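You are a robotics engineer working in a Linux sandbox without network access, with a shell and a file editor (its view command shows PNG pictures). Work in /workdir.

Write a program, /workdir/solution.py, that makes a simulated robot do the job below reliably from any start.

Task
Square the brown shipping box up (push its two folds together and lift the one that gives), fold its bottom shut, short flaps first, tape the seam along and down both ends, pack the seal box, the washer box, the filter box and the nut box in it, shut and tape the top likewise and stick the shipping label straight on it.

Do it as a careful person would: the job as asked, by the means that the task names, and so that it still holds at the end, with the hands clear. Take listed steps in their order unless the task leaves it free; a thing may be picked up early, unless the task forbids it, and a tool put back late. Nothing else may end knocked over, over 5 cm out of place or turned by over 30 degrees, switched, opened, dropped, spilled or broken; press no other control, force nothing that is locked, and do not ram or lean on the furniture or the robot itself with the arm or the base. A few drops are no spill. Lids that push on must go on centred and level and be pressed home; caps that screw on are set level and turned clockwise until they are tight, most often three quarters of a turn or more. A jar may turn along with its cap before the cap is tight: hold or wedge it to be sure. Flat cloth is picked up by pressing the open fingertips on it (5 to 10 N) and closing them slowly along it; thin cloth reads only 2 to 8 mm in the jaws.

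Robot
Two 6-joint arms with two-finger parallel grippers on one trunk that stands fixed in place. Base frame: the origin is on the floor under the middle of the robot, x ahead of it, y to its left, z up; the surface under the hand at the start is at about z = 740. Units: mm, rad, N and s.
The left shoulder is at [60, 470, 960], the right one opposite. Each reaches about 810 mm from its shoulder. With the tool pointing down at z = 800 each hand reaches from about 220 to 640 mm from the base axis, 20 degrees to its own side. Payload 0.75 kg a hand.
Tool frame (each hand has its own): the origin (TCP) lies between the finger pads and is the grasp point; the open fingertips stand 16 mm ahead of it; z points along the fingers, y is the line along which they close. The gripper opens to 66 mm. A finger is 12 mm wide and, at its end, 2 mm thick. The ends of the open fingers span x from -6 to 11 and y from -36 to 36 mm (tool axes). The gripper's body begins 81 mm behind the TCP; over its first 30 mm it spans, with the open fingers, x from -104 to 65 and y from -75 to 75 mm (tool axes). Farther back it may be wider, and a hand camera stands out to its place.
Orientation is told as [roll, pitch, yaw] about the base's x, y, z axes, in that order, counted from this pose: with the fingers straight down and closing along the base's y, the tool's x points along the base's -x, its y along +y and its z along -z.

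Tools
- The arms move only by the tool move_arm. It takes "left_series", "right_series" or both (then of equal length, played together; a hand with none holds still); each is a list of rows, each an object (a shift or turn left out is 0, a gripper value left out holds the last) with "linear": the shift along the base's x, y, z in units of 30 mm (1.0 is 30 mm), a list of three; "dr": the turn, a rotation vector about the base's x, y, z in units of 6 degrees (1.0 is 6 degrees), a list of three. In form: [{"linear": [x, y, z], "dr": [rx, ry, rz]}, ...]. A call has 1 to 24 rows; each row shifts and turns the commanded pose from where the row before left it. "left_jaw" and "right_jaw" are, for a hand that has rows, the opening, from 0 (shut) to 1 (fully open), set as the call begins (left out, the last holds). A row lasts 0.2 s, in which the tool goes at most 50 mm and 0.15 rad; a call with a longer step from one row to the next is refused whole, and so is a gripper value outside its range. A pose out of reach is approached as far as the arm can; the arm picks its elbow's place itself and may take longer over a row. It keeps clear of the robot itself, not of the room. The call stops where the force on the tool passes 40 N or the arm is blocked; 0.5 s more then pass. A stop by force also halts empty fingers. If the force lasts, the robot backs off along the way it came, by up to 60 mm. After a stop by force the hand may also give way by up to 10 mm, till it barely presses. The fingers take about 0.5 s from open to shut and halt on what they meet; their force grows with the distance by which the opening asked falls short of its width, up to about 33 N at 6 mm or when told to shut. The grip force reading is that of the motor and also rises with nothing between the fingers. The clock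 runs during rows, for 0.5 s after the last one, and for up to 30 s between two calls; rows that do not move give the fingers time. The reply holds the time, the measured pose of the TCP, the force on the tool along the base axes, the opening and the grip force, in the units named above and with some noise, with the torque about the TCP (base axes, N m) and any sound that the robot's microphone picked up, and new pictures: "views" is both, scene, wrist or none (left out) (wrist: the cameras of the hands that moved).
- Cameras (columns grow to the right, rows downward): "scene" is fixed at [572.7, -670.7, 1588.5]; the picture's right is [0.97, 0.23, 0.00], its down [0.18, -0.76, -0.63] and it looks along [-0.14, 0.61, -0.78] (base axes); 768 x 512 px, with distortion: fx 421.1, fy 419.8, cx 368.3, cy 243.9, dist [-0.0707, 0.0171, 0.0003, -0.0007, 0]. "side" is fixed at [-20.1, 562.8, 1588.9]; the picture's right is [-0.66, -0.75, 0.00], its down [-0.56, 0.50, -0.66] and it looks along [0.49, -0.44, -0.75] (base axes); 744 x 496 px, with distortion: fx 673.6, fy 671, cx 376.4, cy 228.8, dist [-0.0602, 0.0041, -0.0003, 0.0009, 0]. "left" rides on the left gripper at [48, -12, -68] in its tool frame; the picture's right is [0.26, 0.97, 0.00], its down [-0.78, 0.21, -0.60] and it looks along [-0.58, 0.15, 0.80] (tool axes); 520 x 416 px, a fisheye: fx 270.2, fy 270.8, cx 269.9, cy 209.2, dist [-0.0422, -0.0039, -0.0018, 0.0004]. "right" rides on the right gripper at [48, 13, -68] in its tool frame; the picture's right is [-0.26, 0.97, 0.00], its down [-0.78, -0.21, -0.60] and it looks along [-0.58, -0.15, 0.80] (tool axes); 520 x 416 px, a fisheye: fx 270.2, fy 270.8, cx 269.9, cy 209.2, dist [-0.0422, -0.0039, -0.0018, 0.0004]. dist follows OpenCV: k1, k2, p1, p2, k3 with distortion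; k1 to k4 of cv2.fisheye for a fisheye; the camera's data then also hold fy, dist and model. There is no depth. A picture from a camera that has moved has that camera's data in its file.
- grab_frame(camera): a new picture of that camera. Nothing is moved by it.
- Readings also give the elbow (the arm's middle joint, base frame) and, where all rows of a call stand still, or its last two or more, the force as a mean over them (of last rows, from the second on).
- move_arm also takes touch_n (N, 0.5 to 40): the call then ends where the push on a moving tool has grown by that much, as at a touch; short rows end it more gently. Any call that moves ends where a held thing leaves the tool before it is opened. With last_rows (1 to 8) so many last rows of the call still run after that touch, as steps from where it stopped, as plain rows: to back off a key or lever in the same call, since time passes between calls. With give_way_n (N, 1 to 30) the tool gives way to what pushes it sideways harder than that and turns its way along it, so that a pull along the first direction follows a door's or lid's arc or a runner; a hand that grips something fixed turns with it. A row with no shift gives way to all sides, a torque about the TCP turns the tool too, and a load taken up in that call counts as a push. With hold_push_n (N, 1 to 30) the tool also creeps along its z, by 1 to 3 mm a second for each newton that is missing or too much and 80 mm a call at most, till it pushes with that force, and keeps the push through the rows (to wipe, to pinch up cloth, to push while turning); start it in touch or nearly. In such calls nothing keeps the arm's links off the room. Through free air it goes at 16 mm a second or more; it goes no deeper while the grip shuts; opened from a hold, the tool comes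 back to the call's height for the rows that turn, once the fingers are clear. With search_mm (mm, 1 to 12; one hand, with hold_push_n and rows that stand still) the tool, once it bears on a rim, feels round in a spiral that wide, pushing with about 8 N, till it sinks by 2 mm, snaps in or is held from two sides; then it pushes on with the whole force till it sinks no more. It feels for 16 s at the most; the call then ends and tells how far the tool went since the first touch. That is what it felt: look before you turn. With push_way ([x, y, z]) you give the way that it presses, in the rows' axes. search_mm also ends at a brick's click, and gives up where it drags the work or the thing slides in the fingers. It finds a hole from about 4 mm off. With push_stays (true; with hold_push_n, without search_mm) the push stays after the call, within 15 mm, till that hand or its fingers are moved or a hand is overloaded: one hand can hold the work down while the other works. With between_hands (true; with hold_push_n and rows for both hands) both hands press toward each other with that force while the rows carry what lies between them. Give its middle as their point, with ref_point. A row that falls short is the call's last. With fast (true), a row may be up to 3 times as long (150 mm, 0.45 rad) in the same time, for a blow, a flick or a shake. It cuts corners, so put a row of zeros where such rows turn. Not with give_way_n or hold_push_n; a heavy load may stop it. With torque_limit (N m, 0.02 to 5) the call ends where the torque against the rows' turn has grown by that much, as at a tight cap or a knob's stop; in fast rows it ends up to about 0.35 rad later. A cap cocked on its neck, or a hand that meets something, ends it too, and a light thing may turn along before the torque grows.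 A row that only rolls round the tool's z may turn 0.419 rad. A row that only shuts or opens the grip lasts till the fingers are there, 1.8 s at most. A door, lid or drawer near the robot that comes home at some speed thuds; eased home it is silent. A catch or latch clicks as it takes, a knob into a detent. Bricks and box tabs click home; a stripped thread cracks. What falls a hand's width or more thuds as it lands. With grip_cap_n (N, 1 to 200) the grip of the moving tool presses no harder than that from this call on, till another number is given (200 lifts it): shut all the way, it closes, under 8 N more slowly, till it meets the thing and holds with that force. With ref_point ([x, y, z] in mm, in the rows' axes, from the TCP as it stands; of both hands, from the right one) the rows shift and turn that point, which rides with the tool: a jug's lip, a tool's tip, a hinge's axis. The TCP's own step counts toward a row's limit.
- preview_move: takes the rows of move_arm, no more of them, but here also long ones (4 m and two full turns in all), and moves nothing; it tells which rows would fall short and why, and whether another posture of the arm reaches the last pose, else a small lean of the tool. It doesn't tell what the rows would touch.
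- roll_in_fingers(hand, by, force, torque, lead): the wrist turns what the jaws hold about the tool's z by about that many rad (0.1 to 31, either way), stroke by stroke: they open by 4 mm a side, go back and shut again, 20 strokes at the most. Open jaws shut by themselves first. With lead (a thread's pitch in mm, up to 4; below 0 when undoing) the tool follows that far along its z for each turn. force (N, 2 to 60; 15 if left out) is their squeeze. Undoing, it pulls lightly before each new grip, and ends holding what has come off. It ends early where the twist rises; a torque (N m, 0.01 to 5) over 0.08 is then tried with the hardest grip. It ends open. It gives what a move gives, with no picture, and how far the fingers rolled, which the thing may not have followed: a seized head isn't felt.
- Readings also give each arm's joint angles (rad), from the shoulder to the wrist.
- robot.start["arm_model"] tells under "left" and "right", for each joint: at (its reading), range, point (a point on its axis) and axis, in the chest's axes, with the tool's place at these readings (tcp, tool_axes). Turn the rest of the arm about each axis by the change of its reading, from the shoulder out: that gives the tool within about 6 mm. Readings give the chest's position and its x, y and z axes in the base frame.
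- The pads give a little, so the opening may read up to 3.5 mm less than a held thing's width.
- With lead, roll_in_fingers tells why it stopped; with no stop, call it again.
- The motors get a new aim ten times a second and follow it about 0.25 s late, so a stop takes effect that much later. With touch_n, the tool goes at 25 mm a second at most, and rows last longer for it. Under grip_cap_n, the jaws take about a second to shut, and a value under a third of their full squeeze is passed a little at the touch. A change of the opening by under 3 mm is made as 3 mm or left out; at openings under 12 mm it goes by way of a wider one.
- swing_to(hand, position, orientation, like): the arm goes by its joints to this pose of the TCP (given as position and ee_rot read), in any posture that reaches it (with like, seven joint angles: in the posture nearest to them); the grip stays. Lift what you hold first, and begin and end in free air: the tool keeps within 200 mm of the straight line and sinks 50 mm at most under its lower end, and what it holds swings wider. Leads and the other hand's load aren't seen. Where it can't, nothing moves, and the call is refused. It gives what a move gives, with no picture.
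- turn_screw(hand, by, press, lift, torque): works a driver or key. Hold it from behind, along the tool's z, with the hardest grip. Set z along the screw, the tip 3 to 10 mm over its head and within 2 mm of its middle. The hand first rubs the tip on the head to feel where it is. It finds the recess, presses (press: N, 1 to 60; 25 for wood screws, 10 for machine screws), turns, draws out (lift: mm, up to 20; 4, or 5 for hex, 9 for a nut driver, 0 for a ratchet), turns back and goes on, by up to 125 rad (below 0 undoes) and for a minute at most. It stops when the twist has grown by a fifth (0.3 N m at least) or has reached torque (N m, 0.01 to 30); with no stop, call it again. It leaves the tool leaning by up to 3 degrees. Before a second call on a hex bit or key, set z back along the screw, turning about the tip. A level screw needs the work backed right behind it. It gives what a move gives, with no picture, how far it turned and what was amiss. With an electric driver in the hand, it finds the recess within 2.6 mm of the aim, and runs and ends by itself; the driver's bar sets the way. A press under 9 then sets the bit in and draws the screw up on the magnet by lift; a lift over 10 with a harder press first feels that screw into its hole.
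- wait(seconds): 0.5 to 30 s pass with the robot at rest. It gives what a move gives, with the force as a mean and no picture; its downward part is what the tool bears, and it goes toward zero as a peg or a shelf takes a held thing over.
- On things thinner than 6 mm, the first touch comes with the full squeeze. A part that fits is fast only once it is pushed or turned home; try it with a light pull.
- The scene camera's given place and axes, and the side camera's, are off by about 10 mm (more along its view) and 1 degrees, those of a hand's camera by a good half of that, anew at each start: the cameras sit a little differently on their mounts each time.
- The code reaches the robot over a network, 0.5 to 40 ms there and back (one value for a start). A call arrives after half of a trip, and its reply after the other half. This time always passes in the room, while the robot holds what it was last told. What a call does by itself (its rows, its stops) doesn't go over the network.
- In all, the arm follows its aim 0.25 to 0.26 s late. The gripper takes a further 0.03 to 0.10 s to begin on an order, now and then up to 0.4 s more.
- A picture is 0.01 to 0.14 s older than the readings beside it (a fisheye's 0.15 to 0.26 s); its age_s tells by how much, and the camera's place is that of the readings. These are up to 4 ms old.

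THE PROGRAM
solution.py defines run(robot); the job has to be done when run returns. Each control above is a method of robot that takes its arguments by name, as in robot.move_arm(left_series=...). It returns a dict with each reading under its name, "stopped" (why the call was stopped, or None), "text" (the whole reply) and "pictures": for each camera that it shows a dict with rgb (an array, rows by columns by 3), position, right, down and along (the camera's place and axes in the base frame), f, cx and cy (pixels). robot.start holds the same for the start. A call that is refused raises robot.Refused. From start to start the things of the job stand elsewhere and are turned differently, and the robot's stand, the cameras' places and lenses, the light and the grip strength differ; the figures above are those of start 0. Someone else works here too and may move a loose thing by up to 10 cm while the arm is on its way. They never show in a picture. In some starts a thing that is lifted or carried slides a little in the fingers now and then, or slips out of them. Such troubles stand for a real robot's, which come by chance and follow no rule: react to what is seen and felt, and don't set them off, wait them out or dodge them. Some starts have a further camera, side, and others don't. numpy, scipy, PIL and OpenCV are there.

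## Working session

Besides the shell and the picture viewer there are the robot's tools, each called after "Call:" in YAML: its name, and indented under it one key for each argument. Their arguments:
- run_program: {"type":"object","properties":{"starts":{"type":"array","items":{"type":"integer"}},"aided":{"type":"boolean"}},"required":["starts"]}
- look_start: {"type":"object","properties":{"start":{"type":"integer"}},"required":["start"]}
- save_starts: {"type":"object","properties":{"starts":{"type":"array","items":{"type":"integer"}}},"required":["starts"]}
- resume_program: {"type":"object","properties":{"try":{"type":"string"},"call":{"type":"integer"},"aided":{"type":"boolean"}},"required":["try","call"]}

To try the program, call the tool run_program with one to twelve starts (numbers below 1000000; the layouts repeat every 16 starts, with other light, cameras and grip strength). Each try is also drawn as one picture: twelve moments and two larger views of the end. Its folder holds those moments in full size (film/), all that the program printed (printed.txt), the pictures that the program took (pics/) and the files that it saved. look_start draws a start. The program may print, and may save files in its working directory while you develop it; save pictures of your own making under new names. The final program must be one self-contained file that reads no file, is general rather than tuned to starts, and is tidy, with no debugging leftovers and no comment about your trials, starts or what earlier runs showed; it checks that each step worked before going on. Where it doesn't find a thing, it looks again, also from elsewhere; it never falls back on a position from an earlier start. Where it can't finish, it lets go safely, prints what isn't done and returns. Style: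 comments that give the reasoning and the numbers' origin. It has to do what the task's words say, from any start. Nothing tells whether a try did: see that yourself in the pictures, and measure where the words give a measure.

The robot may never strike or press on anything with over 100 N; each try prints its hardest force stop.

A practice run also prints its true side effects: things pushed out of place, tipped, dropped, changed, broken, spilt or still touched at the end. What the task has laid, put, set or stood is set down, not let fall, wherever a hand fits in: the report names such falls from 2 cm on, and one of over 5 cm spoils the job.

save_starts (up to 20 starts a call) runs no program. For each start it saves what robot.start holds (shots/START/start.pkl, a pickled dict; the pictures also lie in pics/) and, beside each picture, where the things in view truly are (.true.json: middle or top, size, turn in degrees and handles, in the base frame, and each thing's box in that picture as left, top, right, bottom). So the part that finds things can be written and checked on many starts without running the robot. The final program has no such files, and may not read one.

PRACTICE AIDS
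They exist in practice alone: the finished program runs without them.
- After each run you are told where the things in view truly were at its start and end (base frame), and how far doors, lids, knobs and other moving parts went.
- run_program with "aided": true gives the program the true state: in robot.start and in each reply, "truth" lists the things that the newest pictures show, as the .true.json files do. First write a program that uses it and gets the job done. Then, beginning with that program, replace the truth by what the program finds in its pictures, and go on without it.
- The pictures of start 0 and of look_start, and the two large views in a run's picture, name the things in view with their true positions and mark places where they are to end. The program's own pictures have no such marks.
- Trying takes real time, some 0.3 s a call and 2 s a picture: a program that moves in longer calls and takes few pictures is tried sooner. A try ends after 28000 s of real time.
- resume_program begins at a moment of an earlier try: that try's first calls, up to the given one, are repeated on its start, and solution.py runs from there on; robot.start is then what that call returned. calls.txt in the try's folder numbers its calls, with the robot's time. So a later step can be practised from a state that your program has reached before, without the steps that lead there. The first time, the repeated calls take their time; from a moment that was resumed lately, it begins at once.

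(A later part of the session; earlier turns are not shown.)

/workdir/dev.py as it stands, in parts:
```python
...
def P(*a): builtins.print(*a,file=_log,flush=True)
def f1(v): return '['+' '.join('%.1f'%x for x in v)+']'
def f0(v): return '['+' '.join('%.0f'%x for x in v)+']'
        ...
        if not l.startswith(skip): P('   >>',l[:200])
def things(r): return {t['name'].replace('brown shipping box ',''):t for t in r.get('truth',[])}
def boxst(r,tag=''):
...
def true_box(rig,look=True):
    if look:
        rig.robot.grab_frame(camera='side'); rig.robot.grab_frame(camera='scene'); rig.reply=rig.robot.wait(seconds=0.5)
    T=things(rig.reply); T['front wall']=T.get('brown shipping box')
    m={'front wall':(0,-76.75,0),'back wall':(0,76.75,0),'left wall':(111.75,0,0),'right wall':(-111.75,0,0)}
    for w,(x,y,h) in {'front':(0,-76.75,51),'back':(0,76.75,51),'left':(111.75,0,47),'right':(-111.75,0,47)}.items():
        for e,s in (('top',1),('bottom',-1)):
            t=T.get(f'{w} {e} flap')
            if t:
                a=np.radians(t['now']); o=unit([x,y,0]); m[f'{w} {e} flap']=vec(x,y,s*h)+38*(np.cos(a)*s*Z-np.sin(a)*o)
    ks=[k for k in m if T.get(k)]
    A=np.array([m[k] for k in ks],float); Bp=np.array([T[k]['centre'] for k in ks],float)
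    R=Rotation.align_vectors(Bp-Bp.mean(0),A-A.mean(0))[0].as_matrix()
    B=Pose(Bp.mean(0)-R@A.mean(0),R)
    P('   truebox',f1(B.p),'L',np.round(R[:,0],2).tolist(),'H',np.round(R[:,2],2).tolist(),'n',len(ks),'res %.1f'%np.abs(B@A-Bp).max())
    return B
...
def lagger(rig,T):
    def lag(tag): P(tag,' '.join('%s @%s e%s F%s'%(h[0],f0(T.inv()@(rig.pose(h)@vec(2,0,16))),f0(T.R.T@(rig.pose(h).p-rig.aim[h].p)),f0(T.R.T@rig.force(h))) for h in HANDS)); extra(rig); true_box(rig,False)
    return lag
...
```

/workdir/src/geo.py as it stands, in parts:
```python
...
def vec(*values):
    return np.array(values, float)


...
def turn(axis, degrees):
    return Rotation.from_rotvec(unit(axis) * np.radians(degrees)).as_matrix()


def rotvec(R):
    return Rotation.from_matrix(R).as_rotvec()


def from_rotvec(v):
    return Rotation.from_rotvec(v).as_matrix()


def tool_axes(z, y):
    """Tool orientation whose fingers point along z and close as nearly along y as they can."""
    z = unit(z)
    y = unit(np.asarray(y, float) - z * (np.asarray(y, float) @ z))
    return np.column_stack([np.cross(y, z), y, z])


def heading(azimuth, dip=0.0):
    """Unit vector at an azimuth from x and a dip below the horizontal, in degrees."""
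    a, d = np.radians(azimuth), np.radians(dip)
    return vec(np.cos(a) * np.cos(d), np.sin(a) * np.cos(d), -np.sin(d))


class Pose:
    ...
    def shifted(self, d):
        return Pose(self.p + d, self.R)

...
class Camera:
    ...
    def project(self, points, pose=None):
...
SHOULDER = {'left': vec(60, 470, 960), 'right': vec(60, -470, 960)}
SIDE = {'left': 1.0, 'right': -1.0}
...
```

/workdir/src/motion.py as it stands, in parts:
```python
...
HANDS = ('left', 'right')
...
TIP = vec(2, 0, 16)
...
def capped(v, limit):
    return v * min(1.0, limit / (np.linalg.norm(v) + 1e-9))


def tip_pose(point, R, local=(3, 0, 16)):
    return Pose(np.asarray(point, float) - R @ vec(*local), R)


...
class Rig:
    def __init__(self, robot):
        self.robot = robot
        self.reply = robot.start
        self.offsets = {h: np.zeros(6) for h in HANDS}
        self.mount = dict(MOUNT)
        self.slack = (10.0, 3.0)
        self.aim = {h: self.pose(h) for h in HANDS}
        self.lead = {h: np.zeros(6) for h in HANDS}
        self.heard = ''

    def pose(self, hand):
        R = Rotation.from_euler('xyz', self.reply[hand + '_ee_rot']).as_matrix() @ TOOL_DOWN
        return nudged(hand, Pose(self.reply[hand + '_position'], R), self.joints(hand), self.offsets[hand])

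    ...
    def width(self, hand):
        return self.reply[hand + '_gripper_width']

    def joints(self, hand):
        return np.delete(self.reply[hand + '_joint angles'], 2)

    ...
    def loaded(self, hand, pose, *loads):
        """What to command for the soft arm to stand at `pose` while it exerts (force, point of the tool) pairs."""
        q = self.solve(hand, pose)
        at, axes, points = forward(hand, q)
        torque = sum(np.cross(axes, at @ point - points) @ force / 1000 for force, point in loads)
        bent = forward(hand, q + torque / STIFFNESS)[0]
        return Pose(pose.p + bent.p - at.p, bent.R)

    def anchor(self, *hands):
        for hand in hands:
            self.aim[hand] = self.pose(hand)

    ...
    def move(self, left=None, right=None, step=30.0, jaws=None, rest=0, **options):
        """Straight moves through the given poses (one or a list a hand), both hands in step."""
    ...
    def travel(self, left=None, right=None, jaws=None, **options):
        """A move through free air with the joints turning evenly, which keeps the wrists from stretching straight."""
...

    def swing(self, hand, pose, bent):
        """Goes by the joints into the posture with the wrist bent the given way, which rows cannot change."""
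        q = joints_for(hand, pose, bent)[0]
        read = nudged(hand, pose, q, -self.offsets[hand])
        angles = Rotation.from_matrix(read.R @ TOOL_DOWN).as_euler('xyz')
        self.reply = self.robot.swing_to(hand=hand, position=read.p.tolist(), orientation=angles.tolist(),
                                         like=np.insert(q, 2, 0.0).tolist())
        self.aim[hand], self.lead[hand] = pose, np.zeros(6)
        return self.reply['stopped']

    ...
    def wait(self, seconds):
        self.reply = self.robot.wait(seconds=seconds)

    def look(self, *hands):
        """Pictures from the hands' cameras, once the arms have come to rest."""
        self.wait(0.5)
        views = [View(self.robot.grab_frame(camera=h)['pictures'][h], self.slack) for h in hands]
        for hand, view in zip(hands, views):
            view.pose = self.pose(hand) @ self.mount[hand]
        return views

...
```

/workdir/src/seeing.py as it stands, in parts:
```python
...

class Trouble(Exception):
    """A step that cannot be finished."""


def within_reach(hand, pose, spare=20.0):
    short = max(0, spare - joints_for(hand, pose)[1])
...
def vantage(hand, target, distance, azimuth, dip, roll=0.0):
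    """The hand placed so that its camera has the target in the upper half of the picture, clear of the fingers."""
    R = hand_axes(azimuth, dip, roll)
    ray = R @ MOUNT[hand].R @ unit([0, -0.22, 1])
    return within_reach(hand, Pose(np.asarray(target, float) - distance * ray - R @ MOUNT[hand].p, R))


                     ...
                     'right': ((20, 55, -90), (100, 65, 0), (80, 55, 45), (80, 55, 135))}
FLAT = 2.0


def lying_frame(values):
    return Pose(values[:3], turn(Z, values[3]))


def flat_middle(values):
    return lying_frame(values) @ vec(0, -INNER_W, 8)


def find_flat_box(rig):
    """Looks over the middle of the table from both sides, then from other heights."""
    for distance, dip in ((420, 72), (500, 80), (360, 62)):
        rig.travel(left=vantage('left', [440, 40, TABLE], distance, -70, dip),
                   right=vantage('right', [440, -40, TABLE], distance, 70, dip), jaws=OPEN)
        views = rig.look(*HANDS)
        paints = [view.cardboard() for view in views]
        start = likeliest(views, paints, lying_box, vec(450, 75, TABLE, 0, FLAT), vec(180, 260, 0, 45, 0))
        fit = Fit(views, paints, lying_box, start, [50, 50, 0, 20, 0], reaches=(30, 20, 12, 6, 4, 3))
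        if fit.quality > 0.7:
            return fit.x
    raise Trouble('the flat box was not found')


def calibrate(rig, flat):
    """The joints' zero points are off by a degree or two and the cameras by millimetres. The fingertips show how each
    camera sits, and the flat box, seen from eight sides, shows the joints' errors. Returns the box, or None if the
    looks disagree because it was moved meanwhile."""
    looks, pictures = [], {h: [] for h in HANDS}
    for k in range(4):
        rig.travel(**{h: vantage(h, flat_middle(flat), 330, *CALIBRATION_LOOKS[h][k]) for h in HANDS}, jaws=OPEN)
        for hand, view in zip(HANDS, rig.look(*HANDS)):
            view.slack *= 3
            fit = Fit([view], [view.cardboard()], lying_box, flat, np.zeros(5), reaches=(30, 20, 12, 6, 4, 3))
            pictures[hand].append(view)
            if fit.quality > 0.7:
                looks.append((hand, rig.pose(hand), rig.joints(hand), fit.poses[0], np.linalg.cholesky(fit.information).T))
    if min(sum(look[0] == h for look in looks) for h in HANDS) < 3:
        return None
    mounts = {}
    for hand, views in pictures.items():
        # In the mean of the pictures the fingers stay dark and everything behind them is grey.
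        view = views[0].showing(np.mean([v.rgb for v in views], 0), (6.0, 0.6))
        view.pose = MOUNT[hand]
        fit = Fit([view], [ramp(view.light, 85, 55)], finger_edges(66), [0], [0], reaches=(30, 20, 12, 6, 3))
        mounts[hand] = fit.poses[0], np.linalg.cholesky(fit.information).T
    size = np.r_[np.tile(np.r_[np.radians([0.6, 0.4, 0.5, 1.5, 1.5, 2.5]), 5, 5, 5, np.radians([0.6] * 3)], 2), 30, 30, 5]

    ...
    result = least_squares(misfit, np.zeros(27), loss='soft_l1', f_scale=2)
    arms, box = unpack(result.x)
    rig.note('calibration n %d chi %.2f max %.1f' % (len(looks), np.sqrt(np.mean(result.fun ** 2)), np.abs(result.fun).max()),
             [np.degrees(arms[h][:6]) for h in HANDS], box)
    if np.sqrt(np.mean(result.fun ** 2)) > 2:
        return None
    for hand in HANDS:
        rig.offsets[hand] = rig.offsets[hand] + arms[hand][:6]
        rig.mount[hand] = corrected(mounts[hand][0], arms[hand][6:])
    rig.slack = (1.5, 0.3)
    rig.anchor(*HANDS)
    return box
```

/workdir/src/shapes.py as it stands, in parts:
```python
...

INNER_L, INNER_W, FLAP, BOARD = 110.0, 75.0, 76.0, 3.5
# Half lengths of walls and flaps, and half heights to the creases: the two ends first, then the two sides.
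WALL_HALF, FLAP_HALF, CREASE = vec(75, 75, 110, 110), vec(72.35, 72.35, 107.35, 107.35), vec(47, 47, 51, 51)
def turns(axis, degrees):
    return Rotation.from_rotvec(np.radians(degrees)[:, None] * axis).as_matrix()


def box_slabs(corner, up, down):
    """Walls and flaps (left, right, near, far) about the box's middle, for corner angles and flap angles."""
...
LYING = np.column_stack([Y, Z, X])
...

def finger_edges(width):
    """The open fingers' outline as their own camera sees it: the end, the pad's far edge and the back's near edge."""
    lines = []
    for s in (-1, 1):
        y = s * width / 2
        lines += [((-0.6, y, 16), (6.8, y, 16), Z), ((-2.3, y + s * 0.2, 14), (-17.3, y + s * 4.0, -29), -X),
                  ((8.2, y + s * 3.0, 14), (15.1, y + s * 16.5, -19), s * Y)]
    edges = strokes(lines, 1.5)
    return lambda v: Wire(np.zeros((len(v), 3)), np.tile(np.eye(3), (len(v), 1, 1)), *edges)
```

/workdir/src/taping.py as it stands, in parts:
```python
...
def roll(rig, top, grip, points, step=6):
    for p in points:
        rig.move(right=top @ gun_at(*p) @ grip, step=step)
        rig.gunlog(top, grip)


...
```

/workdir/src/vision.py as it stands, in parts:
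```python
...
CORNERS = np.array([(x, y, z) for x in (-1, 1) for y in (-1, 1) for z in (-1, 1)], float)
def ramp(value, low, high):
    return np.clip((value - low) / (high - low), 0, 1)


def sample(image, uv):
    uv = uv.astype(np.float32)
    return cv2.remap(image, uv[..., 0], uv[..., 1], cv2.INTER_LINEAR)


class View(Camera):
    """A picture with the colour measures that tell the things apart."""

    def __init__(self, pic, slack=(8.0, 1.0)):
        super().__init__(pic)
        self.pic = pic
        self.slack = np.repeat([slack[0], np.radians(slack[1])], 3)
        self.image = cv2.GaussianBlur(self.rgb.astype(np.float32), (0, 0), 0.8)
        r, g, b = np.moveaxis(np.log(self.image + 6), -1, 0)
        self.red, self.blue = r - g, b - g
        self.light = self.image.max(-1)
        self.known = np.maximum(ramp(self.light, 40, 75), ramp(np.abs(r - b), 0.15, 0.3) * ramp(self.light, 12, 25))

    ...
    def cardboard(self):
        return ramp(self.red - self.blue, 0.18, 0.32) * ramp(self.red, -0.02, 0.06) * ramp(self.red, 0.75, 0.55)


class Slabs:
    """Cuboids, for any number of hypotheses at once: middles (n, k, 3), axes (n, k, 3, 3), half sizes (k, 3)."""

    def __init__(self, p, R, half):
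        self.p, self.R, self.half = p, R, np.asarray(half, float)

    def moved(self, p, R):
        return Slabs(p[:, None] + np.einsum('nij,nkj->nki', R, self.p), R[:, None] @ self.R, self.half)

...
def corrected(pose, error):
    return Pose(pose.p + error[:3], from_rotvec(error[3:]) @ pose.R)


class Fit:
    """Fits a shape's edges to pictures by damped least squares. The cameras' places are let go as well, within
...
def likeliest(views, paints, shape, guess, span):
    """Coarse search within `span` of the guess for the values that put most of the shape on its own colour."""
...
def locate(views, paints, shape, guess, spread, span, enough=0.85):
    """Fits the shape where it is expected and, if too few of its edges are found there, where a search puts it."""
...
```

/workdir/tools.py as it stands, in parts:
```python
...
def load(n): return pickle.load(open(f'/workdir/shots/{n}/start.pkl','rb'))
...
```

View /workdir/tmp/v.png

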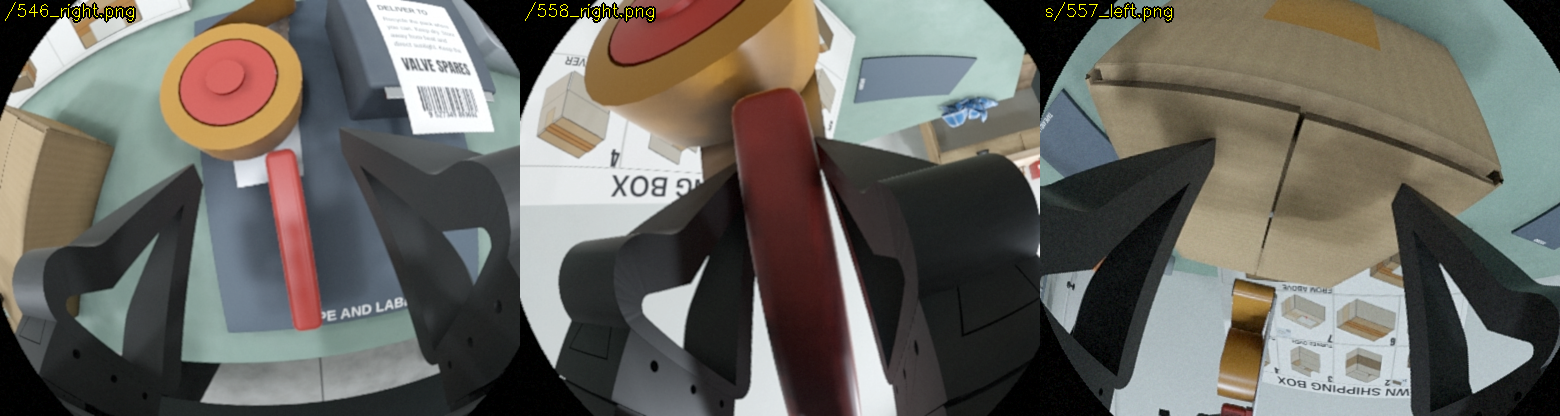

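```bash
cd /workdir; cat states; head -3 runs/064_start4/calls.txt | cut -c1-200; mkdir -p old && cp -r src old/src1 && cp dev.py exp*.py old/
python3 - <<'E'
import re
p='src/vision.py'; s=open(p).read()
s=s.replace('''    def __init__(self, pic, slack=(8.0, 1.0)):
        super().__init__(pic)
        self.pic = pic
''','''    def __init__(self, pic, slack, cast=(0.0, 0.0)):
        super().__init__(pic)
        self.pic = pic
''').replace("self.red, self.blue = r - g, b - g","self.red, self.blue = r - g - cast[0], b - g - cast[1]")
s=s.replace('''ramp(self.red, 0.75, 0.55)
''','''ramp(self.red, 0.75, 0.55)

    def warm(self):
        """The orange tape and the gun's red."""
        return ramp(self.red - self.blue, 0.68, 0.85)

    def table(self):
        return ramp(self.red, -0.05, -0.1) * ramp(self.blue, 0.1, 0.03) * self.known
''')
open(p,'w').write(s)
p='src/motion.py'; s=open(p).read()
s=s.replace("        self.slack = (10.0, 3.0)\n","        self.slack = (10.0, 3.0)\n        self.cast = {h: np.zeros(2) for h in HANDS}\n")
s=s.replace("['pictures'][h], self.slack) for","['pictures'][h], self.slack, self.cast[h]) for")
s=s.replace('''    def swing(self''','''    def rise(self, height, *hands):
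        """Straight up, for those of the hands whose fingertips are lower."""
        low = {h: self.aim[h].shifted((height - self.aim[h].p[2]) * Z) for h in hands if self.aim[h].p[2] < height - 5}
        if low:
            self.move(**low)

    def swing(self''')
open(p,'w').write(s)
p='src/shapes.py'; s=open(p).read()
s=s.replace('''def finger_edges''','''def placed(body, pose, v):
    """The first six values shift and turn a body along and about the axes of `pose` (mm, degrees)."""
    return body.moved(pose @ v[:, :3], pose.R @ from_rotvec(np.radians(v[:, 3:6])))


def adjusted(pose, v):
    return pose @ Pose(v[:3], from_rotvec(np.radians(v[3:6])))


def standing_box(top, under):
    """Values: shift and turn of the top, corner angle, the four upper flaps' angles."""
    def shape(v):
        body = box_slabs(v[:, 6], v[:, 7:], np.full((len(v), 4), under))
        body.p = body.p - HALF_H * Z
        return placed(body, top, v)
    return shape


def rigid(parts, pose):
    """A thing made of (middle, turn about z, half sizes) cuboids."""
    middles, yaws, halves = (np.array(column, float) for column in zip(*parts))
    return lambda v: placed(Slabs(middles[None], turns(Z, yaws)[None], halves), pose, v)


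# The gun's axes: origin in the roller's middle, x away from the handle, y towards the roll, z along the axles.
# The handle is one cuboid; eight more, turned against each other, make up the round roll.
GUN = [((-230, 32, 0), 0, (60, 10, 17))] + [((-104.5, 60, 0), 22.5 * k, (53, 10.5, 24)) for k in range(8)]


def finger_edges''')
s=s.replace("INNER_L, INNER_W, FLAP, BOARD = 110.0, 75.0, 76.0, 3.5\n","TABLE = 740.0\n# The box: half sizes inside and over the walls, flap length and board thickness (mm).\nINNER_L, INNER_W, HALF_L, HALF_W, HALF_H, FLAP, BOARD = 110.0, 75.0, 113.5, 78.5, 52.75, 76.0, 3.5\n")
open(p,'w').write(s)
E
cat > src/boxwork.py <<'E'
from motion import *


class Trouble(Exception):
    """A step that cannot be finished."""


def hand_axes(azimuth, dip, roll=0.0):
    return tool_axes(heading(azimuth, dip), heading(azimuth + 90)) @ turn(Z, roll)


def azimuth_of(direction):
    return np.degrees(np.arctan2(direction[1], direction[0]))


def level(point, yaw):
    return Pose(point, turn(Z, yaw))


def touching(point, normal, R, width=0.0):
    """Tool pose whose fingertips, `width` apart, just touch the plane through `point` with this outward normal."""
    reach = 6 * abs(R[:, 0] @ normal) + (2 + width / 2) * abs(R[:, 1] @ normal)
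    return tip_pose(point + normal * reach, R, (2, 0, 16))


def apart(a, b):
    """Distance (mm) and angle (degrees) between two poses."""
    return np.linalg.norm(a.p - b.p), np.degrees(np.linalg.norm(rotvec(a.R @ b.R.T)))
E
python3 - <<'E'
p='/workdir/src/seeing.py'; s=open(p).read()
s=s.replace('''class Trouble(Exception):
    """A step that cannot be finished."""


''','')
a=s.index('def find_flat_box'); b=s.index('def calibrate')
s=s[:a]+'''def sight(rig, hands, target, examine, what, distance=370, dip=72):
    """Looks at the target from up to four places, until `examine` finds the thing in the pictures."""
    for swing, farther, steeper in ((18, 0, 0), (-8, 70, 8), (30, -20, -8), (5, 140, 14)):
        rig.travel(**{h: vantage(h, target, distance + farther, azimuth_of(target - SHOULDER[h]) - SIDE[h] * swing,
                                 dip + steeper) for h in hands}, jaws={h: 66 for h in hands})
        views = rig.look(*hands)
        fit = examine(views)
        rig.seen(what, views, fit)
        if fit.quality > 0.7:
            return fit
    raise Trouble(what + ' was not found')


def find_flat_box(rig):
    def examine(views):
        paints = [view.cardboard() for view in views]
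        start = likeliest(views, paints, lying_box, vec(450, 75, TABLE, 0, FLAT), vec(180, 260, 0, 45, 0))
        return Fit(views, paints, lying_box, start, [50, 50, 0, 20, 0], reaches=(30, 20, 12, 6, 4, 3))

    return sight(rig, HANDS, vec(440, 0, TABLE), examine, 'the flat box', 420).x


def see_lying_box(rig, guess, hands=HANDS):
    def examine(views):
        return locate(views, [view.cardboard() for view in views], lying_box, guess, [30, 30, 0, 10, 15],
                      [130, 130, 0, 35, 0 if guess[4] < 5 else 40])

    return sight(rig, hands, flat_middle(guess), examine, 'the lying box', 400).x


def find_table_edge(rig):
    """The x at which the table's green begins in front of the robot, with the hands over the table."""
    x, y = np.meshgrid(np.arange(120, 420, 3.0), np.arange(-220, 220, 10.0))
    points = np.stack([x, y, np.full_like(x, TABLE)], -1)
    green = np.max([sample(view.table(), view.project(points)) for view in rig.look(*HANDS)], 0)
    begins = cv2.blur(green, (5, 1)) > 0.6
    if begins.any(1).sum() < 8:
        raise Trouble('the table was not found')
    return np.percentile(x[0, begins.argmax(1)][begins.any(1)], 30)


def see_gun(rig, guess, distance=330):
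    """The gun lying on its mat, as the pose of its roller."""
    middle = guess @ Pose([-140, 50, 0])
    parts = [(vec(*p) - [-140, 50, 0], yaw, half) for p, yaw, half in GUN]

    def examine(views):
        for view in views:
            # The mat is as dark as the fingers, but here they hide nothing.
            view.known = np.ones_like(view.known)
        return locate(views, [view.warm() for view in views], rigid(parts, middle), np.zeros(6), [30, 30, 1, 0, 0, 10],
                      [170, 200, 0, 0, 0, 50], enough=0.8)

    fit = sight(rig, ['right'], middle.p, examine, 'the tape gun', distance, 85)
    return adjusted(middle, fit.x) @ Pose([140, -50, 0])


'''+s[b:]
s=s.replace('''                looks.append((hand, rig.pose(hand), rig.joints(hand), fit.poses[0], np.linalg.cholesky(fit.information).T))
''','''                looks.append((hand, rig.pose(hand), rig.joints(hand), fit.poses[0], np.linalg.cholesky(fit.information).T))
                uv = view.project(flat_middle(flat) + 60 * CORNERS[None] * [1, 2, 0], fit.poses[0])
                tints[hand].append([np.median(sample(tint, uv)) for tint in (view.red, view.blue)])
''').replace("looks, pictures = [], {h: [] for h in HANDS}","looks, pictures, tints = [], {h: [] for h in HANDS}, {h: [] for h in HANDS}")
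s=s.replace("        rig.mount[hand] = corrected(mounts[hand][0], arms[hand][6:])\n","        rig.mount[hand] = corrected(mounts[hand][0], arms[hand][6:])\n        rig.cast[hand] = np.median(tints[hand], 0) - CARDBOARD\n")
s=s.replace("FLAT = 2.0\n","FLAT = 2.0\n# Logarithms of red and of blue over green of brown board; what a camera shows beyond that is its colour cast.\nCARDBOARD = vec(0.2, -0.36)\n")
open(p,'w').write(s)
E
cat > src/squaring.py <<'E'
from seeing import *

SPOT_YAW = -32.0


def survey(job):
    rig = job.rig
    for _ in range(3):
        job.lying = calibrate(rig, find_flat_box(rig))
        if job.lying is not None:
            break
    else:
        raise Trouble('the cameras could not be calibrated')
    job.edge = find_table_edge(rig)
    job.gun = see_gun(rig, Pose([590, -380, TABLE + 35]), 400)
    job.spot = vec(np.clip(job.edge + 130, 380, 415), max(-45, job.gun.p[1] + 256))


def slide_flat(rig, flat, goal):
    """Both hands press their open fingertips on the flat box, which grips them better than the table, and move it."""
    def press(frame, height):
        return {h: frame @ tip_pose(vec(-30, y, height), hand_axes(-SIDE[h] * 52, 62), TIP)
                for h, y in (('left', 50), ('right', -190))}

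    start, end = lying_frame(flat), lying_frame(goal)
    rig.travel(**press(start, 80))
    rig.reach(**press(start, 30))
    drag = 4 * capped(end.p - start.p, 10) / 10
    for frame, force in ((start, -9 * Z), (end, drag - 9 * Z)):
        rig.move(**{h: rig.loaded(h, p, (force, TIP)) for h, p in press(frame, 10).items()}, step=8)
    rig.move(**press(end, 25), step=8)
    rig.anchor(*HANDS)
    rig.rise(TABLE + 120, *HANDS)


def place_flat(job):
    """Moves the flat box to where both fingertips find table beside it and the right hand clears the gun."""
    for _ in range(4):
        flat = job.lying = see_lying_box(job.rig, job.lying)
        goal = flat.copy()
        goal[0] = np.clip(flat[0], max(440, job.edge + 150), max(465, job.edge + 165))
        goal[1] = max(min(flat[1], 110), job.gun.p[1] + 420)
        goal[3] = np.clip(flat[3], -8, 2)
        job.rig.note('flat', flat, goal)
        if np.abs(goal - flat)[:2].max() < 10 and abs(goal[3] - flat[3]) < 4:
            return
        slide_flat(job.rig, flat, goal)
    job.lying = see_lying_box(job.rig, job.lying)


def spatula(point, azimuth, dip, width):
    """The hand with one finger above the other and the lower fingertip at `point`."""
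    R = tool_axes(heading(azimuth, dip), heading(azimuth, dip - 90))
    return tip_pose(point, R, (2, -max(2, width / 2 + 1), 16))


def feel_table(rig, hand, pose):
    """Height at which the readings put a hand whose fingertip is on the table, less the height of `pose`."""
    rig.move(**{hand: pose.shifted(-25 * Z)}, step=4, touch_n=8)
    rig.anchor(hand)
    return rig.pose(hand).p[2] - pose.p[2]


def lifting_pose(frame, angle, shut):
    """The right fingertip on the end wall, which turns up about the fold between the two lower panels."""
    a = np.radians(angle)
    radius = 125 if shut else np.interp(angle, [0, 30, 80], [145, 144, 138])
    point = vec(np.interp(angle, [10, 60], [-70, -40]), -INNER_L - radius * np.cos(a) - 3 * np.sin(a),
                2 + radius * np.sin(a) - 3 * min(0, np.cos(a)))
    return frame @ spatula(point, np.interp(angle, [60, 130], [95, 82]), np.interp(angle, [10, 50], [58, 47]), 0 if shut else 66)


def swing_wall(rig, frame, start, end, shut):
    angles = np.linspace(start, end, int(abs(end - start) / 8) + 2)[1:]
    return rig.move(right=[lifting_pose(frame, a, shut) for a in angles], step=12)


def square_box(job):
    rig, frame = job.rig, lying_frame(job.lying)
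    clamp = lambda x, z: frame @ spatula(vec(x, -10, z), -15, 49, 0)
    wedge = lambda y, z: frame @ spatula(vec(-70, y, z), 95, 58, 66)
    rig.travel(left=clamp(-138, 110), right=wedge(-272, 110), jaws={'left': 0, 'right': 66})
    rig.reach(left=clamp(-138, 22), right=wedge(-272, 22))
    left, right = feel_table(rig, 'left', clamp(-138, 0)), feel_table(rig, 'right', wedge(-272, 0))
    rig.note('table', left, right)
    rig.reach(left=clamp(-138, left + 12), right=wedge(-272, right + 12))
    for x in (-132, -125):
        rig.reach(left=clamp(x, left + 5), within=1.5, step=5)
    rig.move(left=rig.aim['left'].shifted(vec(2, 0, -11)), step=4)
    rig.note('clamped')
    for y in (-266, -257):
        rig.reach(right=wedge(y, right + 3), within=1.5, step=5)
    frame = frame.shifted(right * Z)
    for start, end in ((0, 30), (30, 60), (60, 100)):
        swing_wall(rig, frame, start, end, False)
        rig.note('lifted %d' % end)
    rig.wait(10)
    rig.move(right=[lifting_pose(frame, 85, False), lifting_pose(frame, 85, False).shifted(frame.R @ vec(0, -110, 30))], step=12)
    rig.note('out')
    depth, corner = 135, 45
    for _ in range(4):
        start = lifting_pose(frame, corner - 15, True)
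        rig.travel(right=start.shifted(frame.R @ vec(0, -40, 40)), jaws={'right': 0})
        rig.reach(right=start)
        swing_wall(rig, frame, corner - 15, depth, True)
        rig.note('deep')
        rig.wait(20)
        swing_wall(rig, frame, depth, 60, True)
        rig.rise(TABLE + 220, 'right')
        job.lying = see_lying_box(rig, np.r_[job.lying[:4], 88], ['right'])
        corner, frame = job.lying[4], lying_frame(job.lying).shifted(right * Z)
        rig.note('corner', job.lying)
        if corner > 85:
            break
        depth = min(150, depth + 90 - corner)
    rig.anchor('left')
    rig.move(left=[rig.aim['left'].shifted(8 * Z), rig.aim['left'].shifted(frame.R @ vec(-35, 0, 25))], step=10)
    rig.rise(TABLE + 250, 'left')


def lying_pose(values):
    """The lying box's middle and axes: x along it, y up, z away from the robot."""
    corner = np.radians(values[4])
    return lying_frame(values) @ Pose([0, -INNER_W * np.cos(corner), BOARD + INNER_W * np.sin(corner)], LYING)


def stand_up(job):
    """The left hand takes the upper long flap at the near end and stands the box on its far end, bottom up."""
    rig = job.rig
    job.lying = see_lying_box(rig, job.lying)
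    box = lying_pose(job.lying)
    grip = Pose([25 - INNER_W * np.cos(np.radians(job.lying[4])), 76.75, -102], tool_axes(turn(Y, -25) @ Z, Y))
    way, swing = [], SPOT_YAW + 90 - job.lying[3]
    for s in np.linspace(0, 1, 10):
        R = turn(Z, s * swing) @ box.R @ turn(X, 90 * s)
        xy = box.p[:2] + (job.spot - box.p[:2]) * min(1, 1.5 * s)
        way.append(Pose([*xy, TABLE + 12 + 127 * abs(R[2, 2]) + HALF_W * abs(R[2, 1])], R) @ grip)
    rig.travel(left=(box @ grip @ Pose(-70 * Z)).shifted(90 * Z), jaws={'left': 66})
    rig.reach(left=box @ grip @ Pose(-60 * Z))
    rig.reach(left=box @ grip, step=15)
    rig.move(jaws={'left': 0}, rest=4)
    rig.note('pinched', rig.width('left'))
    rig.move(left=way[0], step=10)
    rig.move(left=way[1:], step=20)
    rig.move(left=way[-1].shifted(-12 * Z), step=8, rest=2)
    rig.note('down')
    rig.move(jaws={'left': 50}, rest=3)
    rig.move(left=rig.aim['left'] @ Pose(-70 * Z), step=20)
    job.box = Box(level([*job.spot, TABLE + 127 + HALF_H], SPOT_YAW), 180 - job.lying[4], np.zeros(4), 0)
E
cat >> src/seeing.py <<'E'


class Box:
    """The standing box: pose of its top's middle (x towards the right arm's end), corner angle, and the angles by
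    which the flaps above (left, right, near, far) and below are folded inward."""

    def __init__(self, top, corner, flaps, under):
        self.top, self.corner, self.flaps, self.under = top, corner, np.array(flaps, float), under
        self.left, self.right, self.near, self.far = self.flaps


def fit_box(views, box, flaps=None):
    paints, shape = [view.cardboard() for view in views], standing_box(box.top, box.under)
    guess = np.r_[np.zeros(6), box.corner, box.flaps if flaps is None else flaps]
    return locate(views, paints, shape, guess, [20, 20, 1.5, 1, 1, 8, 4] + [25] * 4, [120, 120, 0, 0, 0, 35, 0] + [0] * 4)


def see_box(job, flaps=None):
    rig, box = job.rig, job.box
    rig.rise(box.top.p[2] + 115, *HANDS)
    x = sight(rig, HANDS, box.top.p, lambda views: fit_box(views, box, flaps), 'the box').x
    top = adjusted(box.top, x)
    job.box = Box(level(top.p, azimuth_of(top.R[:, 0])), x[6], x[7:], box.under)
    return job.box
E
cat > dev2.py <<'E'
from dev import *
from seeing import *
import json,time,traceback
def truth_of(rig): return getattr(rig,'truth',{})
class Spy:
    """passes calls on, keeps the newest truth and counts"""
    def __init__(self,robot): self._r=robot; self.start=robot.start; self.Refused=robot.Refused; self.n=0; self.T={}; self.last=robot.start
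    def __getattr__(self,name):
        f=getattr(self._r,name)
        def call(**k):
            r=f(**k); self.n+=1
            if r.get('truth'): self.T.update(things(r)); self.now=things(r)
            if 'left_position' in r: self.last=r
            for l in r.get('text','').split('\n'):
                if l.startswith('heard') or 'slip' in l or 'left the' in l or 'leaves' in l: P('   HEARD',l[:120])
            return r
        return call
class LRig(Rig):
    nlook=0
    def play(self,paths,jaws=None,**o):
        r=Rig.play(self,paths,jaws,**o)
        if r and 'touch_n' not in o:
            fr=[f for f in traceback.extract_stack() if '/src/' in f.filename and 'motion' not in f.filename]
            P('   STOP',(fr[-1].name,fr[-1].lineno) if fr else '',r[:110],{h:f0(self.force(h)) for h in paths})
        return r
    def look(self,*hands):
        views=Rig.look(self,*hands); os.makedirs('looks',exist_ok=True); LRig.nlook+=1
        pickle.dump(dict(hands=hands,truth=dict(self.robot.T),t=self.reply['t'],tool={h:(self.pose(h).p,self.pose(h).R) for h in HANDS},
            views=[(dict({k:v for k,v in w.pic.items() if k!='rgb'},png=cv2.imencode('.png',w.rgb)[1]),w.pose.p,w.pose.R,self.slack,self.cast[h]) for h,w in zip(hands,views)]),open('looks/%03d.pk'%LRig.nlook,'wb'))
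        return views
    def seen(self,what,views,fit):
        P('  see#%d'%LRig.nlook,what,'q%.2f n%d'%(fit.quality,fit.found),f0(fit.x),'|',tstr(self.robot.now if hasattr(self.robot,'now') else {},what))
    def note(self,tag,*more):
        if more: return P(tag,*[f1(m) if isinstance(m,np.ndarray) and m.ndim==1 else ('%.1f'%m if isinstance(m,float) else m) for m in more])
        P(tag,' '.join('%s e%s F%s'%(h[0],f0(self.pose(h).p-self.aim[h].p),f0(self.force(h))) for h in HANDS),tstr(things(self.reply),'box'))
def tstr(T,what):
    if 'box' in what and not any(n in what for n in ('seal','washer','filter','nut')):
        b=T.get('brown shipping box',{}); w=T.get('left wall',{}).get('now') or (180-T['back wall']['now'] if 'back wall' in T else -1)
        return '%s y%s t%s c%.0f '%(f0(b.get('centre',[])),b.get('yaw'),b.get('tilt'),w)+' '.join('%s=%.0f'%(k[0]+k.split()[1][0],T[k]['now']) for k in sorted(T,key=lambda k:(k.split()+[''])[1]+k) if k.endswith('flap') and abs(T[k]['now'])>1.5)
    for k,t in T.items():
        if 'centre' in t and k.split()[-2:]==what.split()[-2:] or ('label' in what and 'label' in k): return '%s y%s t%s'%(f0(t['centre']),t['yaw'],t['tilt'])
    return ''
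def load_look(run,n):
    import glob
    d=pickle.load(open(glob.glob('/workdir/runs/%s*/looks/%03d.pk'%(run,n))[0],'rb')); views=[]
    for pic,p,R,slack,cast in d['views']:
        w=View(dict(pic,rgb=cv2.imdecode(pic['png'],1)),slack,cast); w.pose=Pose(p,R); views.append(w)
    return views,d
class Job:
    pass
def drive(robot,steps,resume=None,job=None):
    """resume: (run folder, step name)"""
    spy=Spy(robot); job=job or Job(); job.rig=LRig(spy); names=[s.__name__ if not isinstance(s,tuple) else s[0] for s in steps]
    first=0
    if resume:
        S=pickle.load(open('/workdir/runs/%s/ck_%s.pk'%resume,'rb')); job.__dict__.update(S['job']); job.rig.__dict__.update(S['rig']); first=names.index(resume[1]) if resume[1] in names else 0
    try:
        for name,s in list(zip(names,steps))[first:]+[('end',None)]:
            job.rig.wait(0.5)
            pickle.dump(dict(t=job.rig.reply['t'],job={k:v for k,v in job.__dict__.items() if k!='rig'},rig={k:v for k,v in job.rig.__dict__.items() if k not in('robot','reply')}),open('ck_%s.pk'%name,'wb'))
            P('=== %s t%.0f n%d'%(name,job.rig.reply['t'],spy.n))
            if s: (s[1] if isinstance(s,tuple) else s)(job)
    except Trouble as e: P('TROUBLE',e)
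    except Exception: P(traceback.format_exc()[-900:])
E
cat > ck <<'E'
#!/usr/bin/env python3
import sys,glob,pickle,re,os
sys.path[:0]=['/workdir','/workdir/src']
for d in sorted(glob.glob('/workdir/runs/%s*'%sys.argv[1])):
    calls=[l for l in open(d+'/calls.txt')]; out=[]
    for f in sorted(glob.glob(d+'/ck_*.pk'),key=os.path.getmtime):
        t=pickle.load(open(f,'rb'))['t']; best=None
        for l in calls:
            m=re.match(r'\s*(\d+)\D+?([\d.]+)',l)
            if m and 'wait' in l and (best is None or abs(float(m.group(2))-t)<best[0]): best=(abs(float(m.group(2))-t),m.group(1))
        out.append('%s@%s'%(os.path.basename(f)[3:-3],best[1]))
    print(os.path.basename(d),' '.join(out))
E
chmod +x ck
cat > solution.py <<'E'
import sys
sys.path.insert(0,'/workdir')
from dev2 import *
from squaring import *
def extra_looks(job):
    rig=job.rig; P('edge',job.edge,'spot',job.spot,'gun',f0(job.gun@vec(-141.5,50.5,0)),'%.1f'%azimuth_of(job.gun.R[:,0]),'cast',{h:np.round(c,2).tolist() for h,c in rig.cast.items()})
    rig.travel(left=vantage('left',[500,390,780],380,-20,88),right=vantage('right',job.gun@vec(-100,-85,45),220,20,88)); rig.look(*HANDS)
    I=rig.robot.T
    for n,m in (('seal box',260),('filter box',200)):
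        if n in I: rig.travel(left=vantage('left',I[n]['centre'],m,-10,92)); rig.look('left')
def look(job): see_box(job)
def run(robot):
    drive(robot,[survey,extra_looks,place_flat,square_box,stand_up,look])
E
./py -c "import solution"
```

```text
#!/usr/bin/env python3
import sys,glob,pickle,os
sys.path[:0]=['/workdir','/workdir/src']
runs=sorted(glob.glob('/workdir/runs/%s*'%(sys.argv[1] if len(sys.argv)>1 else sorted(os.listdir('/workdir/runs'))[-1][:3])))
for d in runs:
    calls=[l.split() for l in open(d+'/calls.txt') if l[0].isdigit()]
    out=[]
    for f in glob.glob(d+'/*.pkl'):
        if f.endswith('moves.pkl'): continue
        try: t=pickle.load(open(f,'rb'))['t']
        except Exception as e: continue
        c=[int(c[0]) for c in calls if abs(float(c[1])-t)<0.051 and c[3]!='grab_frame']
        out.append((c[-1] if c else -1,os.path.basename(f)[:-4]))
    print(os.path.basename(d),' '.join('%s@%d'%(n,c) for c,n in sorted(out)))
1 3.0 s move_arm
2 5.7 s move_arm
3 6.4 s move_arm
```

Call:
run_program:
  starts: [0]
  aided: true

```text
start 0: the program ran to its end; ended at 236 s after 128 calls; force stops 4, the hardest at 49 N; side effects: ct goods was pushed out of place; picture: runs/066_start0/film.png
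truly, at the start (base frame, mm): brown shipping box middle [438.0, 69.0, 742.0], turned -101.0 degrees; seal box middle [442.0, 400.0, 764.0], turned -44.0 degrees; brown shipping box inside top [394.0, 78.0, 818.0], turned -101.0 degrees; washer box middle [513.0, 470.0, 766.0], turned -49.0 degrees; filter box middle [533.0, 307.0, 763.0], turned -47.0 degrees; nut box middle [604.0, 377.0, 765.0], turned -43.0 degrees; shipping label middle [439.0, -465.0, 821.0], turned -94.0 degrees; order board middle [519.0, 392.0, 743.0], turned -136.0 degrees; brown shipping box back bottom flap middle [321.0, -60.0, 751.0], turned to 0.0 degrees (shut 90.0, open 0.0); brown shipping box back wall middle [408.0, -78.0, 751.0], turned to 178.0 degrees (shut 90.0, open 0.0); brown shipping box front bottom flap middle [351.0, 87.0, 742.0], turned to 0.0 degrees (shut 90.0, open 0.0); brown shipping box right wall middle [401.0, -113.0, 744.0], turned to 2.0 degrees (shut 90.0, open 0.0); brown shipping box left bottom flap middle [362.0, 120.0, 748.0], turned to 0.0 degrees (shut 90.0, open 0.0); brown shipping box left wall middle [445.0, 103.0, 748.0], turned to 2.0 degrees (shut 90.0, open 0.0); brown shipping box back top flap middle [495.0, -96.0, 751.0], turned to 0.0 degrees (shut 90.0, open 0.0); brown shipping box left top flap middle [528.0, 87.0, 748.0], turned to 0.0 degrees (shut 90.0, open 0.0)
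truly, at the end (base frame, mm): brown shipping box middle [584.0, 348.0, 742.0], turned -109.0 degrees; seal box middle [489.0, 544.0, 764.0], turned -14.0 degrees; brown shipping box inside top [541.0, 362.0, 818.0], turned -109.0 degrees; washer box middle [518.0, 640.0, 766.0], turned -19.0 degrees; filter box middle [613.0, 506.0, 763.0], turned -18.0 degrees; nut box middle [642.0, 601.0, 765.0], turned -14.0 degrees; shipping label middle [439.0, -465.0, 821.0], turned -94.0 degrees; brown shipping box back bottom flap middle [451.0, 235.0, 751.0], turned to 0.4 degrees (shut 90.0, open 0.0); brown shipping box right wall middle [524.0, 173.0, 744.0], turned to 2.0 degrees (shut 90.0, open 0.0); brown shipping box back wall middle [535.0, 206.0, 751.0], turned to 178.0 degrees (shut 90.0, open 0.0); brown shipping box right top flap middle [605.0, 146.0, 745.0], turned to 0.6 degrees (shut 90.0, open 0.0); brown shipping box back top flap middle [620.0, 178.0, 751.0], turned to -0.7 degrees (shut 90.0, open 0.0); brown shipping box front bottom flap middle [499.0, 377.0, 742.0], turned to 0.2 degrees (shut 90.0, open 0.0); brown shipping box left bottom flap middle [514.0, 409.0, 748.0], turned to 0.2 degrees (shut 90.0, open 0.0); brown shipping box left wall middle [595.0, 381.0, 748.0], turned to 2.0 degrees (shut 90.0, open 0.0); shipping box leaflet middle [727.0, -22.0, 873.0], turned -99.0 degrees
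truly, parts that move: brown shipping box back bottom flap turns from 90 (shut) to 0 (open) degrees: 0 at the start, 0 to 0.4 on the way, 0.4 at the end; brown shipping box back wall turns from 90 (shut) to 0 (open) degrees: 178 at the start, 178 to 178 on the way, 178 at the end; brown shipping box front bottom flap turns from 90 (shut) to 0 (open) degrees: 0 at the start, -0.3 to 0.2 on the way, 0.2 at the end; brown shipping box right wall turns from 90 (shut) to 0 (open) degrees: 2 at the start, 2 to 2 on the way, 2 at the end; brown shipping box left bottom flap turns from 90 (shut) to 0 (open) degrees: 0 at the start, 0 to 0.8 on the way, 0.2 at the end; brown shipping box left wall turns from 90 (shut) to 0 (open) degrees: 2 at the start, 2 to 2 on the way, 2 at the end; brown shipping box back top flap turns from 90 (shut) to 0 (open) degrees: 0 at the start, -0.7 to 0.3 on the way, -0.7 at the end; brown shipping box left top flap turns from 90 (shut) to 0 (open) degrees: 0 at the start, 0 to 0 on the way, 0 at the end
```

```bash
cd /workdir; ./last
```

```text
== 066_start0  (128 calls)
=== survey t1 n1
  see#1 the flat box q0.98 n252 [435 66 740 -13 2] | [438 69 742] y-101.0 t0 c2 
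calibration n 8 chi 0.52 max 1.6 [array([ 0.8, -0.3,  0.2,  0.1, -2.4,  2. ]), array([-0.7, -0.3,  0.2, -0.1,  0.8, -0.9])] [442.6 62.7 740.0 -12.2 2.0]
  see#7 the tape gun q0.79 n73 [-39 -3 0 0 0 -5] | 
=== extra_looks t30 n28
edge 216.0 spot [380. -45.] gun [409 -332 775] -5.3 cast {'left': [-0.05, 0.07], 'right': [-0.04, 0.07]}
=== place_flat t40 n39
  see#11 the lying box q0.97 n246 [443 64 740 -12 2] | [438 69 742] y-101.0 t0 c2 
flat [442.6 63.7 740.0 -12.1 2.3] [442.6 63.7 740.0 -8.0 2.3]
  see#12 the lying box q0.97 n231 [446 66 740 -9 2] | [441 71 742] y-98.0 t0 c2 
flat [446.0 65.6 740.0 -9.0 2.4] [446.0 65.6 740.0 -8.0 2.4]
=== square_box t56 n55
table 5.2 1.7
clamped l e[2 -5 10] F[-6 8 16] r e[-0 0 0] F[4 2 -4] [446 66 742] y-98.0 t0 c2 
lifted 30 l e[5 -0 2] F[-0 1 4] r e[-13 17 3] F[-1 1 -4] [464 90 742] y-100.0 t0 c2 
lifted 60 l e[5 -0 1] F[0 0 4] r e[-13 18 3] F[-5 -6 0] [464 90 742] y-100.0 t0 c2 
lifted 100 l e[5 -0 1] F[0 0 3] r e[-11 18 -1] F[-5 -6 1] [464 90 742] y-100.0 t0 c2 
out l e[4 -1 0] F[0 1 2] r e[-15 19 1] F[7 5 -1] [464 90 742] y-100.0 t0 c2 
deep l e[3 -1 -0] F[-1 1 3] r e[2 -0 -5] F[-5 -7 2] [464 90 742] y-100.0 t0 c2 
  see#13 the lying box q0.56 n65 [469 4 740 -12 50] | [464 90 742] y-100.0 t0 c2 
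  see#14 the lying box q0.89 n90 [471 83 740 -11 2] | [464 90 742] y-100.0 t0 c2 
corner [470.6 83.2 740.0 -11.0 2.1]
   STOP ('square_box', 104) stopped in row 2 (right hand): the force on the tool passed its limit at 40 N (the readings are from after the {'right': '[2 2 0]'}
   STOP ('swing_wall', 75) stopped in row 3 (right hand): the force on the tool passed its limit at 49 N (the readings are from after the {'right': '[0 1 1]'}
deep l e[2 -1 -0] F[-2 1 2] r e[0 0 0] F[0 1 1] [473 109 742] y-101.0 t0 c2 
  see#15 the lying box q0.43 n40 [528 29 740 -14 49] | [485 140 742] y-103.0 t0 c2 
  see#16 the lying box q0.96 n134 [492 133 740 -14 2] | [485 140 742] y-103.0 t0 c2 
corner [492.4 133.2 740.0 -14.1 2.0]
   STOP ('square_box', 104) stopped in row 2 (right hand): the force on the tool passed its limit at 41 N (the readings are from after the {'right': '[1 2 -0]'}
   STOP ('swing_wall', 75) stopped in row 4 (right hand): the force on the tool passed its limit at 40 N (the readings are from after the {'right': '[1 0 1]'}
deep l e[2 -1 -0] F[0 0 0] r e[0 0 0] F[1 0 1] [491 147 742] y-104.0 t0 c2 
  see#17 the lying box q0.48 n55 [584 243 740 -20 38] | [584 348 742] y-109.0 t0 c2 
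  see#18 the lying box q0.39 n29 [516 212 740 -19 64] | [584 348 742] y-109.0 t0 c2 
  see#19 the lying box q0.40 n35 [533 206 740 -18 37] | [584 348 742] y-109.0 t0 c2 
  see#20 the lying box q0.66 n85 [546 205 740 -21 68] | [584 348 742] y-109.0 t0 c2 
TROUBLE the lying box was not found
```

```bash
cd /workdir; ls runs/066_start0/film; sed -n 55,80p runs/066_start0/calls.txt | tr '\n' ';'; cat runs/066_start0/printed.txt | head
```

```text
00_0s.png
01_14s.png
02_33s.png
03_45s.png
04_59s.png
05_75s.png
06_86s.png
07_108s.png
08_139s.png
09_169s.png
10_212s.png
11_236s.png
55 56.0 s wait;56 58.7 s move_arm;57 59.9 s move_arm;58 60.7 s move_arm;59 61.4 s move_arm;60 62.1 s move_arm;61 64.0 s move_arm;62 66.5 s move_arm;63 67.2 s move_arm;64 68.1 s move_arm;65 68.8 s move_arm;66 69.5 s move_arm;67 70.5 s move_arm;68 71.4 s move_arm;69 72.5 s move_arm;70 73.6 s move_arm;71 74.3 s move_arm;72 75.1 s move_arm;73 76.0 s move_arm;74 76.9 s move_arm;75 77.6 s move_arm;76 78.3 s move_arm;77 79.0 s move_arm;78 81.2 s move_arm;79 83.3 s move_arm;80 86.2 s move_arm;
```

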